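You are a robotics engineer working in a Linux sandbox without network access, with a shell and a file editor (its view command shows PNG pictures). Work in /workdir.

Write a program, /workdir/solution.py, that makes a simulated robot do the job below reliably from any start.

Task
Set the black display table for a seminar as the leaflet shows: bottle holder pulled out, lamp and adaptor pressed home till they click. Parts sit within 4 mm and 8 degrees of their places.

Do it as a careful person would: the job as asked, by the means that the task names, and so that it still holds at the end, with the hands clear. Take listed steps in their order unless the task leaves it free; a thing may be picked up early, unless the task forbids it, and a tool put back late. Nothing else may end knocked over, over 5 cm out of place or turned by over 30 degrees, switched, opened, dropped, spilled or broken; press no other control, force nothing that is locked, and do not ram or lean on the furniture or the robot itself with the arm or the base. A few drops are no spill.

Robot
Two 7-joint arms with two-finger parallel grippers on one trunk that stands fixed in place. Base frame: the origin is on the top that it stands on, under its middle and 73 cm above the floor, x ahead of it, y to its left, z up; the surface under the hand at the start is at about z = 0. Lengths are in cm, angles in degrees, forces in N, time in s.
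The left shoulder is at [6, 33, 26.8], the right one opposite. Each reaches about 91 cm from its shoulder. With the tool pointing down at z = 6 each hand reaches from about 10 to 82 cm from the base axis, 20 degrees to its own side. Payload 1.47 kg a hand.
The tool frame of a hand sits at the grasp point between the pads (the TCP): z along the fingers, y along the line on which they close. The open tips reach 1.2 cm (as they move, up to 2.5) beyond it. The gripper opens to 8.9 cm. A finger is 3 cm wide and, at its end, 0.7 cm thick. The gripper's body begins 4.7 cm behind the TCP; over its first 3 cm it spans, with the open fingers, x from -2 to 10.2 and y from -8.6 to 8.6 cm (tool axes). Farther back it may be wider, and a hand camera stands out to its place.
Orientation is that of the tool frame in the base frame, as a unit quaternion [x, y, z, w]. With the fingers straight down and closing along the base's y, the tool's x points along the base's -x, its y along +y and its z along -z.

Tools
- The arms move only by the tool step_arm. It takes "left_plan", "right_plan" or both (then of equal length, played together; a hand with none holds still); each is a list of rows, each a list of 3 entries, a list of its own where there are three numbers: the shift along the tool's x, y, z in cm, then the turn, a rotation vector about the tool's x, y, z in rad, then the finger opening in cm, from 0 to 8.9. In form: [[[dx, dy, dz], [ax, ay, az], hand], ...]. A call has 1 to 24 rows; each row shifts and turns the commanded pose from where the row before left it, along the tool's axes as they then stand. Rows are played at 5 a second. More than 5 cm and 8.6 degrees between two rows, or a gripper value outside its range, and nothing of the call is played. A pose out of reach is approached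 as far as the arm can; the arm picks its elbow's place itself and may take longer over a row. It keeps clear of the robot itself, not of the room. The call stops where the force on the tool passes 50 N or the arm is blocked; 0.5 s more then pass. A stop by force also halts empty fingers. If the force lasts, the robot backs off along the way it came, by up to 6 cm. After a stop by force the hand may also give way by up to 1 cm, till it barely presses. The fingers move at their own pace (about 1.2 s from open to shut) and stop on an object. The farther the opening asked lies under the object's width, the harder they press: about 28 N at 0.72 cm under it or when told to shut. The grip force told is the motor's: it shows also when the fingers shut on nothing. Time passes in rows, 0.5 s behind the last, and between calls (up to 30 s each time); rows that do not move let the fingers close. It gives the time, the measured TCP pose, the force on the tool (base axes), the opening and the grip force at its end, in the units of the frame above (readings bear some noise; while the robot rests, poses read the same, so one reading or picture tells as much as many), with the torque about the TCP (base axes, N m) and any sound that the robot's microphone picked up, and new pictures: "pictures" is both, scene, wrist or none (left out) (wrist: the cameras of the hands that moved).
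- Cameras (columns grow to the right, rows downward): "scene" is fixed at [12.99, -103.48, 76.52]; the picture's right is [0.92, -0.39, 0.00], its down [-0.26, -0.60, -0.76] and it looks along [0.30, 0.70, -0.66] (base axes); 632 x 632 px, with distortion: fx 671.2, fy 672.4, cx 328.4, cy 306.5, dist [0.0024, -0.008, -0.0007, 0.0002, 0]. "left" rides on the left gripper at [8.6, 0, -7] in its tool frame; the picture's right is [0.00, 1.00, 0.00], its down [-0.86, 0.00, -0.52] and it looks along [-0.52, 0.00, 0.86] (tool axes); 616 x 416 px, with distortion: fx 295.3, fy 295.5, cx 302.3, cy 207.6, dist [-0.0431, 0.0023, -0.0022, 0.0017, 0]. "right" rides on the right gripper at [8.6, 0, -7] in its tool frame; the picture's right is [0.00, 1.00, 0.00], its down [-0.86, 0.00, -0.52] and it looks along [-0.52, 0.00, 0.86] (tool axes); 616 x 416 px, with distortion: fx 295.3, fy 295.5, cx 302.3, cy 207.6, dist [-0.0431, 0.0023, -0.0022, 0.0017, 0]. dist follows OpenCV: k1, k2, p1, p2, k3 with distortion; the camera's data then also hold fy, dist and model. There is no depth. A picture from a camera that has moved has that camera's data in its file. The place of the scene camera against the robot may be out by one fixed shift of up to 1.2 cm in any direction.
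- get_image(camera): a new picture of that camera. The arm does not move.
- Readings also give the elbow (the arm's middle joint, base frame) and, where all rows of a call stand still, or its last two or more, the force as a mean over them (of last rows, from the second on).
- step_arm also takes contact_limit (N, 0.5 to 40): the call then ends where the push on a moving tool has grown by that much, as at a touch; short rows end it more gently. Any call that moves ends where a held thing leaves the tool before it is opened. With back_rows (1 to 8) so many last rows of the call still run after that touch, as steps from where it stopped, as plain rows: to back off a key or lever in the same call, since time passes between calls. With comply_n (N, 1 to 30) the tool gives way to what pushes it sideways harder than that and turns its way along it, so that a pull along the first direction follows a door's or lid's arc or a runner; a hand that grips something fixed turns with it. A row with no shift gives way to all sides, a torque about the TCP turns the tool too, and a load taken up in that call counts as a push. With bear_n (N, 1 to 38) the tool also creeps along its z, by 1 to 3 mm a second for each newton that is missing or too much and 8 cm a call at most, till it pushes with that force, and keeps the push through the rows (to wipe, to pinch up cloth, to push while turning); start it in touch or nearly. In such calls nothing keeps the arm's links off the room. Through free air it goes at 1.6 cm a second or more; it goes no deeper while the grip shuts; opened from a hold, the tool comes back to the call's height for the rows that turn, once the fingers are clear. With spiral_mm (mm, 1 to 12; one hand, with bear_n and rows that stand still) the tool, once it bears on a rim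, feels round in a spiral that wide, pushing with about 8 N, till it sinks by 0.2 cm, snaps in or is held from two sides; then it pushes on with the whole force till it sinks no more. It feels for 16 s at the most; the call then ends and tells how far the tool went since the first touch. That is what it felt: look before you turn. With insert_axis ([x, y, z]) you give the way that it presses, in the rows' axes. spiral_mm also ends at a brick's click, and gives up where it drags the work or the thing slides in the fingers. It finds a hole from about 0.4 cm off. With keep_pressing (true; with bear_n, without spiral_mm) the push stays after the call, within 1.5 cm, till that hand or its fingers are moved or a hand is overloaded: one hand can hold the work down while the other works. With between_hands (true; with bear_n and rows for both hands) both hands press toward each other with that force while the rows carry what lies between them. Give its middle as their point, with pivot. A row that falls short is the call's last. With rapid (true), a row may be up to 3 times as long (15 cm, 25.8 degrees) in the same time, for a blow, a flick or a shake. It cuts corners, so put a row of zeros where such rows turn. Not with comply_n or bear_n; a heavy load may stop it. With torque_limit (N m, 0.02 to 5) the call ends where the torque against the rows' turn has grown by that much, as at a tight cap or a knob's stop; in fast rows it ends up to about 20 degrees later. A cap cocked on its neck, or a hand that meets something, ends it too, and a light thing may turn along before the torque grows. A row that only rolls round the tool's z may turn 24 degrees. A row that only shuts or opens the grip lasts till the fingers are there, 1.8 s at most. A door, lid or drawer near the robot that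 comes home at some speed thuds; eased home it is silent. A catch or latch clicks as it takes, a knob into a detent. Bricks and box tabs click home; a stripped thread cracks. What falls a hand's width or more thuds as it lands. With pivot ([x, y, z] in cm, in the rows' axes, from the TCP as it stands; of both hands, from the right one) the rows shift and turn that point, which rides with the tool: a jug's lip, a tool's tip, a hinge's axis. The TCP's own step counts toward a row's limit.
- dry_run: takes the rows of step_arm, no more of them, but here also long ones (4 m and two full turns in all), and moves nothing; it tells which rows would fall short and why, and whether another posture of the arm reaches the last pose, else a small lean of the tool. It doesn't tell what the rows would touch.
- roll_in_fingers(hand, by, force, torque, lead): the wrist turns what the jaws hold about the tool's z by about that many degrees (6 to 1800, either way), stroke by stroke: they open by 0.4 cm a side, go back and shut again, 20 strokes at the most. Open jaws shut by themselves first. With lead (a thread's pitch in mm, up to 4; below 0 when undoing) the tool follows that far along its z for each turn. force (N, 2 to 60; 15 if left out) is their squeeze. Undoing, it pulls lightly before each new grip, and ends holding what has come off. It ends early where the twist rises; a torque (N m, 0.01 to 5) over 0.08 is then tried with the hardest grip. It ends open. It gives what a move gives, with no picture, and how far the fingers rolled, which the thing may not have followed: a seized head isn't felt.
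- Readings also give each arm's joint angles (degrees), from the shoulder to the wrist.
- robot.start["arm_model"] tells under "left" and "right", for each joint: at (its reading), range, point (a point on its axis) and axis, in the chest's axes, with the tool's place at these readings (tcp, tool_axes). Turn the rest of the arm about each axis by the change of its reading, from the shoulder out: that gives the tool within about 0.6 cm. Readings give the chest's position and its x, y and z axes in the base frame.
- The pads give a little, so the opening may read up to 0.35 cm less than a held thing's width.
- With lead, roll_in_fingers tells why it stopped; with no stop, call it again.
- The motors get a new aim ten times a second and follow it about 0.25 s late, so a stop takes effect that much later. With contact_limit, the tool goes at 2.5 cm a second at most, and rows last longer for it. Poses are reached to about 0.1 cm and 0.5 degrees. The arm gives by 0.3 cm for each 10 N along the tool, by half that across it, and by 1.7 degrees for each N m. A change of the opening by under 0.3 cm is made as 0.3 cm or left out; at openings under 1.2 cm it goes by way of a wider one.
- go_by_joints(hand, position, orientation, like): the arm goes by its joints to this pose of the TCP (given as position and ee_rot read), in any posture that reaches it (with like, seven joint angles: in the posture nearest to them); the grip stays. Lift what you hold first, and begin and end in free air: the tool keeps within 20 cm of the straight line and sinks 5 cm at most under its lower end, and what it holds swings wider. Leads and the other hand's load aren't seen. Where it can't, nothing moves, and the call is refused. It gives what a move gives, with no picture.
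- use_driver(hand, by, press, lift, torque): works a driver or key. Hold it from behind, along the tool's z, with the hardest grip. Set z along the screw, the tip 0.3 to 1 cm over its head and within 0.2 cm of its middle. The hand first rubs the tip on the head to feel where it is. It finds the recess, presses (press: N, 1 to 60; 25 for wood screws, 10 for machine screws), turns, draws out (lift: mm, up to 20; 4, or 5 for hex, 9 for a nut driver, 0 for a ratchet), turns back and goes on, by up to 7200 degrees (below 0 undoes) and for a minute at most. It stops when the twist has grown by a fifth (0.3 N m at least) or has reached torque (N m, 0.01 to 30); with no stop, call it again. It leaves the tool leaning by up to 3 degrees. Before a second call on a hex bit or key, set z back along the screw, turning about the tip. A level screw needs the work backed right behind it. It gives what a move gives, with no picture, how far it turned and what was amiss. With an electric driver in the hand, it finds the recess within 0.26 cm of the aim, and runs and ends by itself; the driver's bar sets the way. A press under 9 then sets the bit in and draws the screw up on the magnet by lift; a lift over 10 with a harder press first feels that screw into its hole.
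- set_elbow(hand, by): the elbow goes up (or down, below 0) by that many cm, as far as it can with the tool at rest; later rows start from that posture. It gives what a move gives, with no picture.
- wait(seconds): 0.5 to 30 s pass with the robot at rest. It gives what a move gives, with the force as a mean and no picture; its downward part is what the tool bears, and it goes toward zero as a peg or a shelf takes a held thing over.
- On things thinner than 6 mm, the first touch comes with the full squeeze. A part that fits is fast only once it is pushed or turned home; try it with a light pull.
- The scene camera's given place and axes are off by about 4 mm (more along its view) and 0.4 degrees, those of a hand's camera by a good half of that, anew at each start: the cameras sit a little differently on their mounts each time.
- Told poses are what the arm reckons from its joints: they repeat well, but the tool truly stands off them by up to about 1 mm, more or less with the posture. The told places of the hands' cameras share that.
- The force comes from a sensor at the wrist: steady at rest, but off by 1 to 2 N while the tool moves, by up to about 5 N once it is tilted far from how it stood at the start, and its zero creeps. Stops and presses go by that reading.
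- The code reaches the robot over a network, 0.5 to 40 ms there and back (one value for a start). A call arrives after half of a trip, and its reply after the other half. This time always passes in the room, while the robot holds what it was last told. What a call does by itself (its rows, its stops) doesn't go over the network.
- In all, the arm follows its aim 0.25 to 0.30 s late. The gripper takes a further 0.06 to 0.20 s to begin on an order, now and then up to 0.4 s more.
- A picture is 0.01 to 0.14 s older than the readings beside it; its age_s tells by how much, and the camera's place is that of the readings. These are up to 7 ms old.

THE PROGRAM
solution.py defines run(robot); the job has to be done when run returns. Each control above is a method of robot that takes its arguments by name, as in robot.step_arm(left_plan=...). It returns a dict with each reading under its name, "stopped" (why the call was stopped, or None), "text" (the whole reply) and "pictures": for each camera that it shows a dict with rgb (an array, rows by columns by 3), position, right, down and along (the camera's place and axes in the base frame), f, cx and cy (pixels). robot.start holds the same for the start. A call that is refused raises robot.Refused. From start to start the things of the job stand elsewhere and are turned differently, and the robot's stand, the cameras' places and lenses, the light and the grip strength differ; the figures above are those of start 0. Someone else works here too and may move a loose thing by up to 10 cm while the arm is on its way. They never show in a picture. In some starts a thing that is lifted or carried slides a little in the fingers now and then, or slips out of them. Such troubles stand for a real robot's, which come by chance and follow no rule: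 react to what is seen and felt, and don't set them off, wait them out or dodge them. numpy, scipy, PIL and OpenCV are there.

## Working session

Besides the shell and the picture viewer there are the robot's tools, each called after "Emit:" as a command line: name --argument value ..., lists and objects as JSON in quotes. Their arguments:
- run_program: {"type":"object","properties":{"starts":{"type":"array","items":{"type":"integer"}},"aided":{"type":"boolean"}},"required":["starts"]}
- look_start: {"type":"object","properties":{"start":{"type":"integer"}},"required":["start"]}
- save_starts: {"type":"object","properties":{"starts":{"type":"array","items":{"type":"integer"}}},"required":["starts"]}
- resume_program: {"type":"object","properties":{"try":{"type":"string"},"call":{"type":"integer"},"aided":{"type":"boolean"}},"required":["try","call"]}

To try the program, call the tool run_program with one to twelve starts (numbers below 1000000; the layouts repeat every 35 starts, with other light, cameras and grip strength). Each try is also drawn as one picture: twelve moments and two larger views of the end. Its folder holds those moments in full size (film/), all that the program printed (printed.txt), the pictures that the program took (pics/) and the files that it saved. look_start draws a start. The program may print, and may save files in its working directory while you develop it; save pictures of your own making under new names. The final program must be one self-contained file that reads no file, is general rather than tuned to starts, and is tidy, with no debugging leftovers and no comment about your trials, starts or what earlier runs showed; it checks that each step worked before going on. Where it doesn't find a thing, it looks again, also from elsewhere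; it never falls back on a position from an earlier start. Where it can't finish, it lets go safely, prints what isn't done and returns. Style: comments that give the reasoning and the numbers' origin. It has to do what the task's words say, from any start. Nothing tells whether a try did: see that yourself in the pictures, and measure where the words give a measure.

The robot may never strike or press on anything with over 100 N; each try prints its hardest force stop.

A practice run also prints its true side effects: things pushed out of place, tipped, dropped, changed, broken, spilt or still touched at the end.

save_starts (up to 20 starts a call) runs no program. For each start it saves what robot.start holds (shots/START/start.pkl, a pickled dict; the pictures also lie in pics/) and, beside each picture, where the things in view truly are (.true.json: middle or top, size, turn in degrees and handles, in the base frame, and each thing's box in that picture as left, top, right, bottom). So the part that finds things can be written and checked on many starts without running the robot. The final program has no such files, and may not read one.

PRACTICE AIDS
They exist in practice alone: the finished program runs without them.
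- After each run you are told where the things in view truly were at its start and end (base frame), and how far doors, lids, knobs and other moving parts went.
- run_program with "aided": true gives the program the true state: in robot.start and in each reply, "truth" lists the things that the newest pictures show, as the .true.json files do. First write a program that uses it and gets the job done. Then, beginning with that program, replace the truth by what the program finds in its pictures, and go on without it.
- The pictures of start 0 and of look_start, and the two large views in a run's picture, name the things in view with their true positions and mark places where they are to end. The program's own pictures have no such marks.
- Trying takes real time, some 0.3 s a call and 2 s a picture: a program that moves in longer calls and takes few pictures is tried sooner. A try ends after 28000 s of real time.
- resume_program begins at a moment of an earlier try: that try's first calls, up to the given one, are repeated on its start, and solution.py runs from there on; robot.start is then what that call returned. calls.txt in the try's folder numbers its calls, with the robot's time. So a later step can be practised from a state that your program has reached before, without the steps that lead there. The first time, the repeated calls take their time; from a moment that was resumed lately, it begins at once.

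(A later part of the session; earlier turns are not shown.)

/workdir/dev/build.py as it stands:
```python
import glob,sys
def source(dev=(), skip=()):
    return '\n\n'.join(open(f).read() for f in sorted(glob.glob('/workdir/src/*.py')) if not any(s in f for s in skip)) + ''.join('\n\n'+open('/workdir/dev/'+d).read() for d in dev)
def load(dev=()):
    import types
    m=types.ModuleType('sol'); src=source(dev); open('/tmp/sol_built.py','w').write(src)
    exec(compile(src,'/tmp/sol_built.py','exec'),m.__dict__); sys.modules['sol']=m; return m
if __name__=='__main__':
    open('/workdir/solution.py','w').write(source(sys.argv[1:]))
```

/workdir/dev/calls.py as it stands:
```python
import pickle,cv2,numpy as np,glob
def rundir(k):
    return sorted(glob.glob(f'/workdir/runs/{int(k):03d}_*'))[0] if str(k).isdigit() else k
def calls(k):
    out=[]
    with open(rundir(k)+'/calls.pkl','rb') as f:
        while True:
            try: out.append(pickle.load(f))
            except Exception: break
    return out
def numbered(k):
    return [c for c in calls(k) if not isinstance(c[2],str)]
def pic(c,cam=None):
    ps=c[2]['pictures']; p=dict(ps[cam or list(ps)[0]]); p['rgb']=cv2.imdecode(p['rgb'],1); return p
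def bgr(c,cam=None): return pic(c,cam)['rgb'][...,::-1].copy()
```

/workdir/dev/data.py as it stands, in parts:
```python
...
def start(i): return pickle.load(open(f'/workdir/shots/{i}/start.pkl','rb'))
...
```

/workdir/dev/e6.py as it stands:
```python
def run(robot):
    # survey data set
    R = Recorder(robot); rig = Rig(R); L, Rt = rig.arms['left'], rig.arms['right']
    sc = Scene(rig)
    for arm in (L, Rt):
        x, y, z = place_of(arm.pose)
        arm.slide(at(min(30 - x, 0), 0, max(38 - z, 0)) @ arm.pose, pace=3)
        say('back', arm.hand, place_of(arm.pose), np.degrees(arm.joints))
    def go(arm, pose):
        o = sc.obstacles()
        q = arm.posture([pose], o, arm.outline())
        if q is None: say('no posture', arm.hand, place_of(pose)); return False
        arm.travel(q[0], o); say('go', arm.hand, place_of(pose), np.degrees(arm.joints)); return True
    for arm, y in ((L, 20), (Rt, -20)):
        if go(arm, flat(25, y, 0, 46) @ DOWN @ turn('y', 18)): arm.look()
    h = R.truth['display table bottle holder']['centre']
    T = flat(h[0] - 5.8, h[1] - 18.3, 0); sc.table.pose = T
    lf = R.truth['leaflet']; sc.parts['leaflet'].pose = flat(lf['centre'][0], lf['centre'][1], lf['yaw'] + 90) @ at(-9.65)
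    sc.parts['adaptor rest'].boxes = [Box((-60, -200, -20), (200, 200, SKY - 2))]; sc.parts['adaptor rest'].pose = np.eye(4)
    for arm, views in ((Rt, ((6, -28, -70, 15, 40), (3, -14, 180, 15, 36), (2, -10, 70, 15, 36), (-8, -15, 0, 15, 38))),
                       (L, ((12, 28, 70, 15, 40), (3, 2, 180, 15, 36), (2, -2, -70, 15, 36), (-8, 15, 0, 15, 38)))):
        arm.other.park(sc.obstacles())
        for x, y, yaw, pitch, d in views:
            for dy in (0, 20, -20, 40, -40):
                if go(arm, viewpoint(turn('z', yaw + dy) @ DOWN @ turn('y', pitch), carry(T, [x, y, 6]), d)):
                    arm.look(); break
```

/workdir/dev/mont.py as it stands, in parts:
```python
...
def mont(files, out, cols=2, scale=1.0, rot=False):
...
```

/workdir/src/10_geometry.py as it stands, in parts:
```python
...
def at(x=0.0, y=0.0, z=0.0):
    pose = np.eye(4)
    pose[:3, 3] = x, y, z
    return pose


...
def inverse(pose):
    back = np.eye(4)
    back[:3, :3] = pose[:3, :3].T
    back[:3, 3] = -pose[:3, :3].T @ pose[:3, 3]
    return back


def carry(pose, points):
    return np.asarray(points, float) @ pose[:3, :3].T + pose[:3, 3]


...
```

```bash
cd /workdir; cat runs/009_start0/log.txt runs/009_start8/log.txt | grep -v get_image; python3 - <<'E'
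import sys; sys.path.insert(0,'dev')
from calls import *; from mont import *
for s in (0,8):
    C=numbered(f'runs/009_start{s}')
    mont([bgr(c) for c in C if c[0]=='get_image'],f'v/a{s}.png',3,0.9,True)
E
```

```text
back left [30.04, -2.26, 38.0] [39.7, -9.6, 14.3, 102.0, 2.3, 87.2, -126.4]
back right [8.7, -72.92, 38.01] [-76.3, -14.5, -8.2, 106.9, -2.1, 87.4, 95.8]
go left [25.0, 20.0, 46.0] [26.7, -27.6, -1.3, 102.6, 8.4, 120.7, -151.0]
go right [25.0, -20.0, 46.0] [26.2, -27.5, -0.7, 102.5, 8.4, 120.8, -151.2]
go right [34.09, -55.49, 35.46] [-44.5, -11.4, 0.8, 106.8, 7.0, 98.0, -153.4]
go right [36.28, -45.9, 31.62] [-28.2, -41.2, 0.5, 141.6, 8.0, 66.4, -30.2]
go right [30.48, -45.26, 31.62] [-14.9, -40.8, 0.9, 138.2, -14.4, 84.3, 97.3]
go right [17.56, -46.9, 33.54] [-39.1, -49.3, 1.3, 137.2, -8.6, 103.7, 140.6]
go left [40.09, -8.31, 35.46] [43.1, 5.8, 2.0, 91.9, 13.7, 76.4, -67.7]
no posture left [36.28, -29.9, 31.62]
no posture left [36.06, -28.68, 31.62]
no posture left [36.06, -31.12, 31.62]
no posture left [35.44, -27.6, 31.62]
go left [35.44, -32.2, 31.62] [69.7, 47.1, -4.4, 38.0, -3.8, 81.8, 27.3]
no posture left [30.48, -30.54, 31.62]
no posture left [29.4, -31.16, 31.62]
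no posture left [31.7, -30.32, 31.62]
no posture left [28.6, -32.11, 31.62]
no posture left [32.92, -30.54, 31.62]
go left [17.56, -16.9, 33.54] [65.2, 10.5, 5.7, 86.8, 13.2, 87.7, -110.2]
back left [29.95, 47.92, 37.96] [-44.3, -37.2, 7.8, 124.2, 4.8, 92.7, 142.2]
back right [30.0, 1.64, 37.95] [36.5, -10.8, 16.5, 103.1, 3.0, 87.2, -127.4]
go left [25.0, 20.0, 46.0] [27.5, -27.4, -1.7, 102.5, 8.3, 120.7, -150.6]
go right [25.0, -20.0, 46.0] [26.7, -27.5, -1.2, 102.6, 8.3, 120.6, -151.1]
go right [29.09, -20.49, 35.46] [15.6, -42.3, -0.7, 132.7, 14.4, 90.9, -94.9]
go right [31.28, -10.9, 31.62] [46.1, -37.2, 1.6, 138.4, -10.4, 69.0, 50.5]
go right [25.48, -10.26, 31.62] [51.8, -22.7, 0.8, 123.0, -3.9, 94.0, 162.7]
go right [12.56, -11.9, 33.54] [58.7, -45.3, -0.6, 136.2, 12.6, 96.9, -120.8]
go left [35.09, 26.69, 35.46] [1.5, -31.8, -0.7, 125.5, 13.8, 91.3, -109.4]
go left [31.28, 5.1, 31.62] [52.2, -27.6, 2.0, 131.7, -12.0, 67.4, 58.2]
go left [25.48, 4.46, 31.62] [52.9, -13.5, 4.3, 114.8, -2.2, 93.2, 167.1]
go left [12.56, 18.1, 33.54] [49.4, -55.4, -0.7, 140.1, 10.9, 105.0, -128.9]
```

View /workdir/v/a0.png

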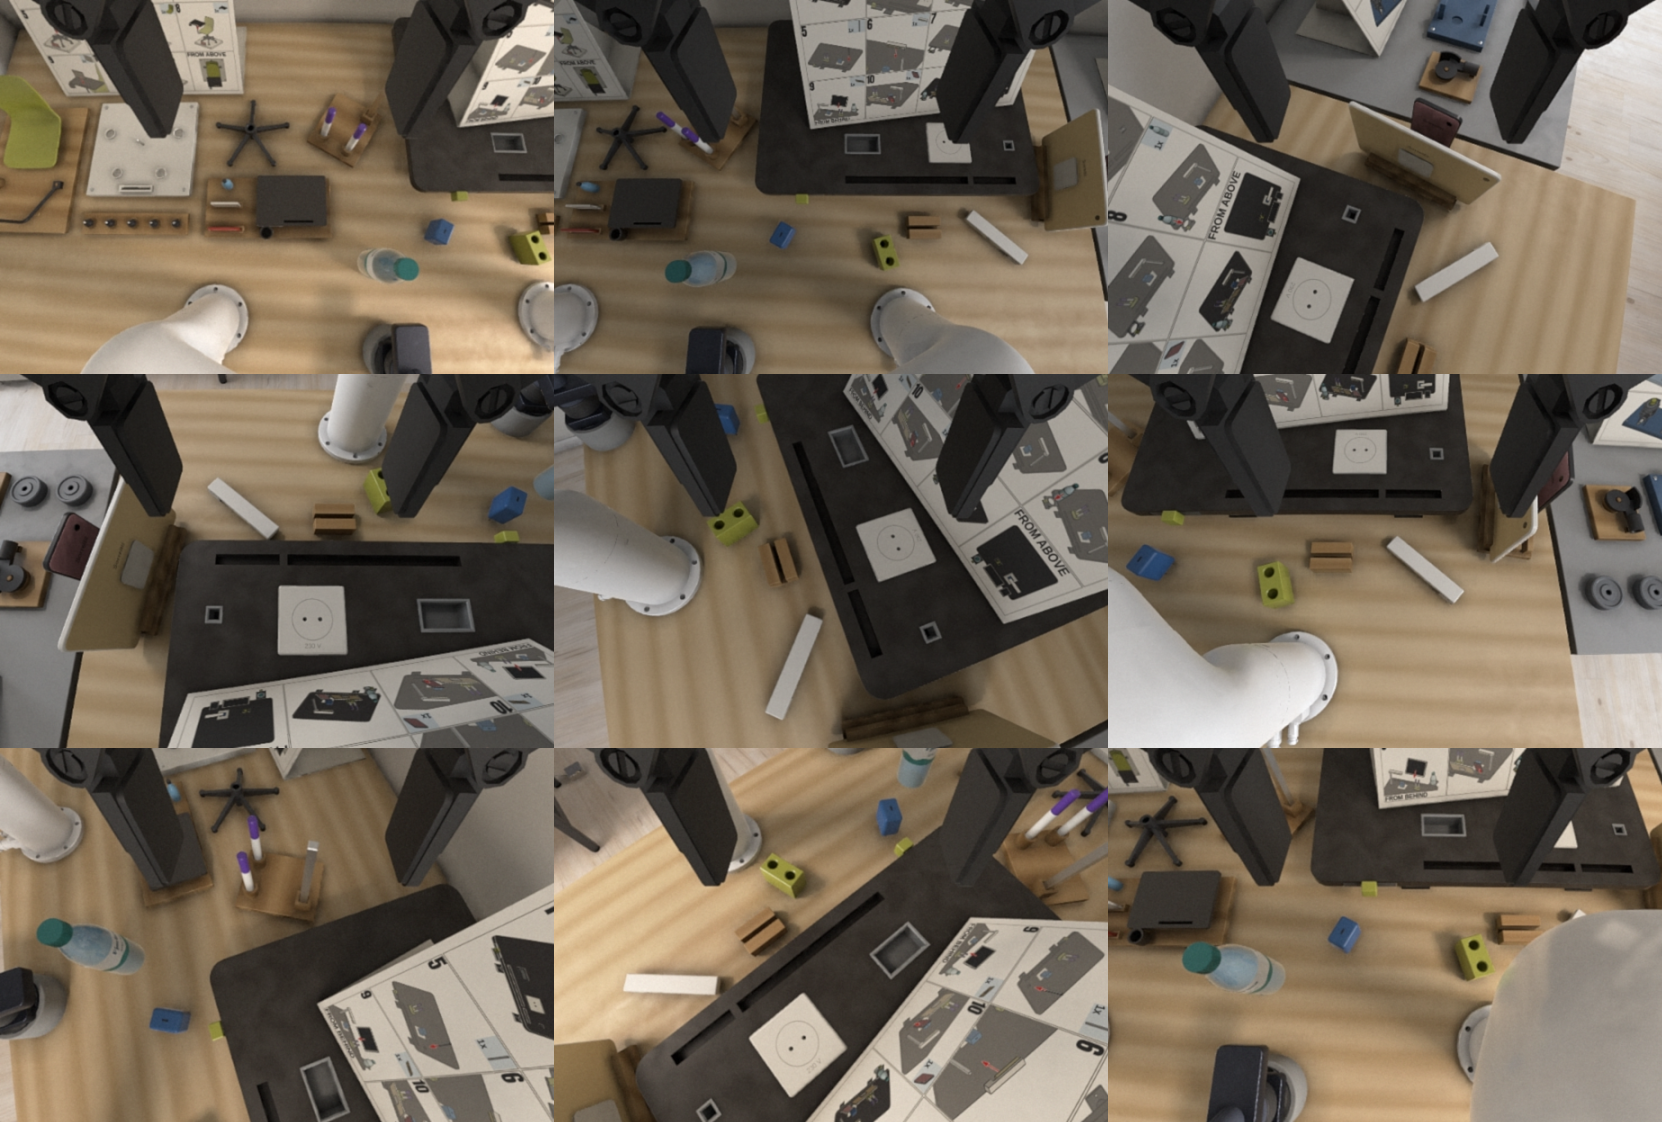

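View /workdir/v/a8.png

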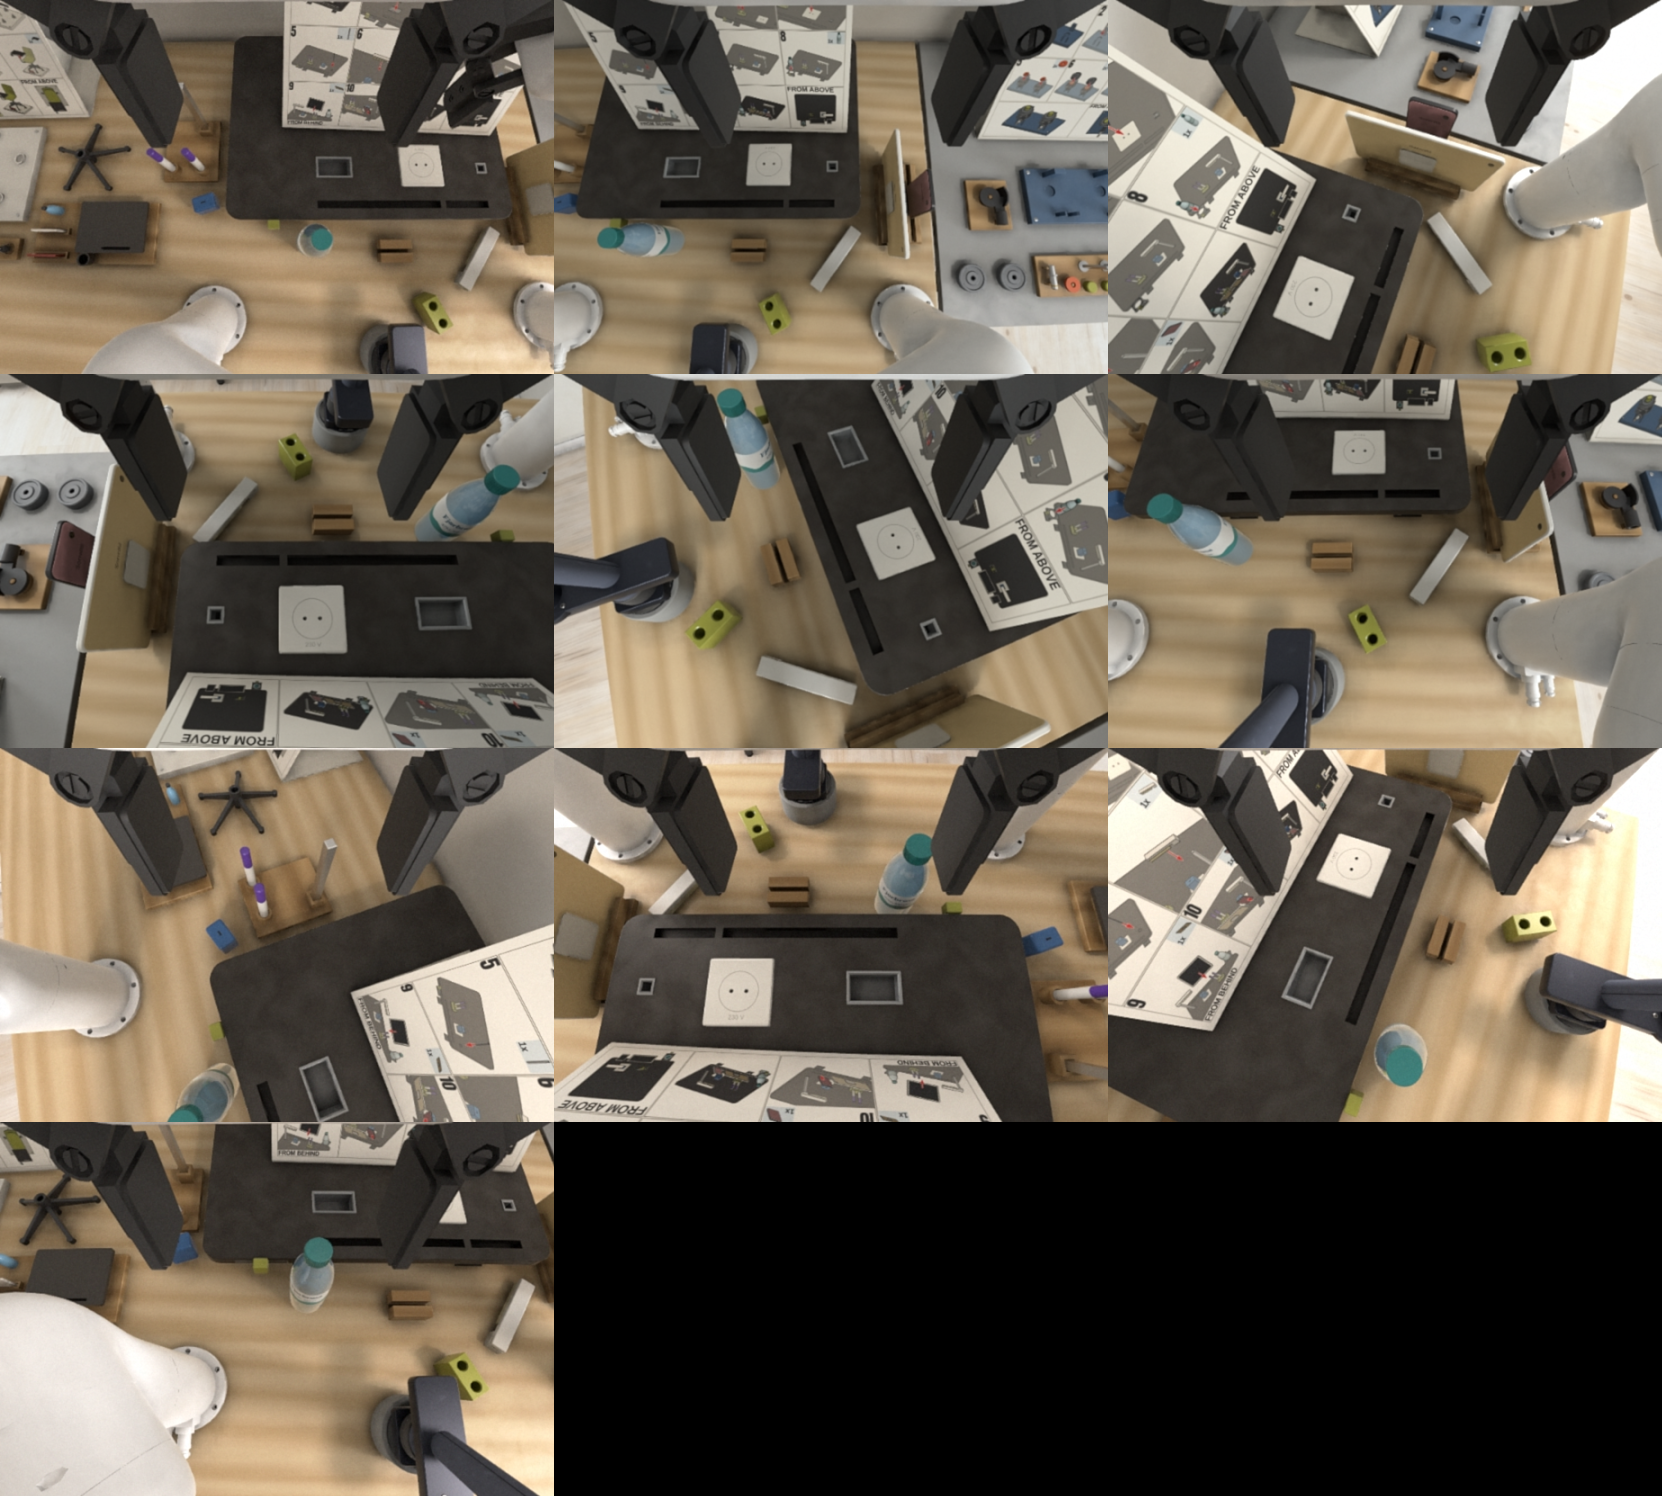

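```bash
cd /workdir; python3 - <<'E'
import sys; sys.path.insert(0,'dev')
from data import *; import build
from scipy.spatial.transform import Rotation as R
S=build.load()
for i in range(0,35,2):
    s=start(i); o=[]
    for h in S.HANDS:
        p=s['pictures'][h]; T=S.at(*s[h+'_position']); T[:3,:3]=R.from_quat(s[h+'_ee_rot']).as_matrix()
        o+=[np.round(S.carry(S.inverse(T),p['position']),2), np.round(T[:3,:3].T@p['along'],3), round(p['f'],1), p['rgb'].shape[:2]]
    print(i,*o)
E
sed -i 's/(L, ((12, 28, 70, 15, 40), (3, 2, 180, 15, 36), (2, -2, -70, 15, 36), (-8, 15, 0, 15, 38)))/(L, ((12, 30, 70, 15, 40), (3, 10, 180, 15, 36), (3, 8, -70, 15, 36), (-6, 22, 10, 15, 38)))/' dev/e6.py; python3 dev/build.py rec.py e6.py
```

```text
0 [ 8.56  0.03 -7.02] [-0.518 -0.     0.855] 295.3 (416, 616) [ 8.58 -0.06 -6.96] [-0.518 -0.     0.855] 295.3 (416, 616)
2 [ 8.62 -0.01 -7.  ] [-0.516  0.     0.857] 295.3 (416, 616) [ 8.53 -0.04 -6.93] [-0.515  0.     0.857] 295.3 (416, 616)
4 [ 8.56 -0.03 -7.03] [-0.518  0.001  0.856] 295.3 (416, 616) [ 8.51  0.06 -6.93] [-0.518  0.001  0.855] 295.3 (416, 616)
6 [ 8.59 -0.01 -7.  ] [-0.517 -0.001  0.856] 295.3 (416, 616) [ 8.52 -0.03 -6.93] [-0.517 -0.001  0.856] 295.3 (416, 616)
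8 [ 8.54  0.02 -6.98] [-0.518  0.001  0.856] 295.3 (416, 616) [ 8.65 -0.04 -6.91] [-0.518  0.001  0.855] 295.3 (416, 616)
10 [ 8.57  0.01 -7.02] [-0.517  0.001  0.856] 295.3 (416, 616) [ 8.53  0.01 -6.93] [-0.517  0.001  0.856] 295.3 (416, 616)
12 [ 8.54  0.01 -6.98] [-0.516 -0.     0.857] 295.3 (416, 616) [ 8.59  0.06 -6.95] [-0.516  0.     0.857] 295.3 (416, 616)
14 [ 8.53  0.02 -7.01] [-0.515 -0.001  0.857] 295.3 (416, 616) [ 8.6   0.05 -6.92] [-0.517  0.     0.856] 295.3 (416, 616)
16 [ 8.54  0.01 -7.  ] [-0.517  0.001  0.856] 295.3 (416, 616) [ 8.58  0.05 -6.93] [-0.517 -0.001  0.856] 295.3 (416, 616)
18 [ 8.59 -0.05 -7.02] [-0.517 -0.     0.856] 295.3 (416, 616) [ 8.53 -0.05 -6.91] [-0.517 -0.001  0.856] 295.3 (416, 616)
20 [ 8.55  0.01 -7.01] [-0.518 -0.     0.856] 295.3 (416, 616) [ 8.57  0.05 -6.93] [-0.518 -0.     0.856] 295.3 (416, 616)
22 [ 8.58 -0.01 -6.98] [-0.518 -0.     0.856] 295.3 (416, 616) [ 8.54 -0.06 -6.95] [-0.517 -0.     0.856] 295.3 (416, 616)
24 [ 8.58  0.   -6.99] [-0.516  0.001  0.856] 295.3 (416, 616) [ 8.57  0.04 -6.93] [-0.517  0.     0.856] 295.3 (416, 616)
26 [ 8.54 -0.02 -7.03] [-0.519 -0.001  0.855] 295.3 (416, 616) [ 8.52  0.01 -6.93] [-0.517 -0.001  0.856] 295.3 (416, 616)
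28 [ 8.6  -0.02 -7.01] [-0.518  0.001  0.855] 295.3 (416, 616) [ 8.57 -0.04 -6.93] [-0.518  0.     0.855] 295.3 (416, 616)
30 [ 8.59  0.04 -6.99] [-0.517 -0.001  0.856] 295.3 (416, 616) [ 8.6  -0.03 -6.95] [-0.517 -0.002  0.856] 295.3 (416, 616)
32 [ 8.51 -0.01 -7.  ] [-0.518  0.001  0.855] 295.3 (416, 616) [ 8.58  0.02 -6.94] [-0.519  0.001  0.855] 295.3 (416, 616)
34 [ 8.53  0.01 -7.02] [-0.517 -0.     0.856] 295.3 (416, 616) [ 8.57  0.02 -6.93] [-0.518 -0.001  0.855] 295.3 (416, 616)
```

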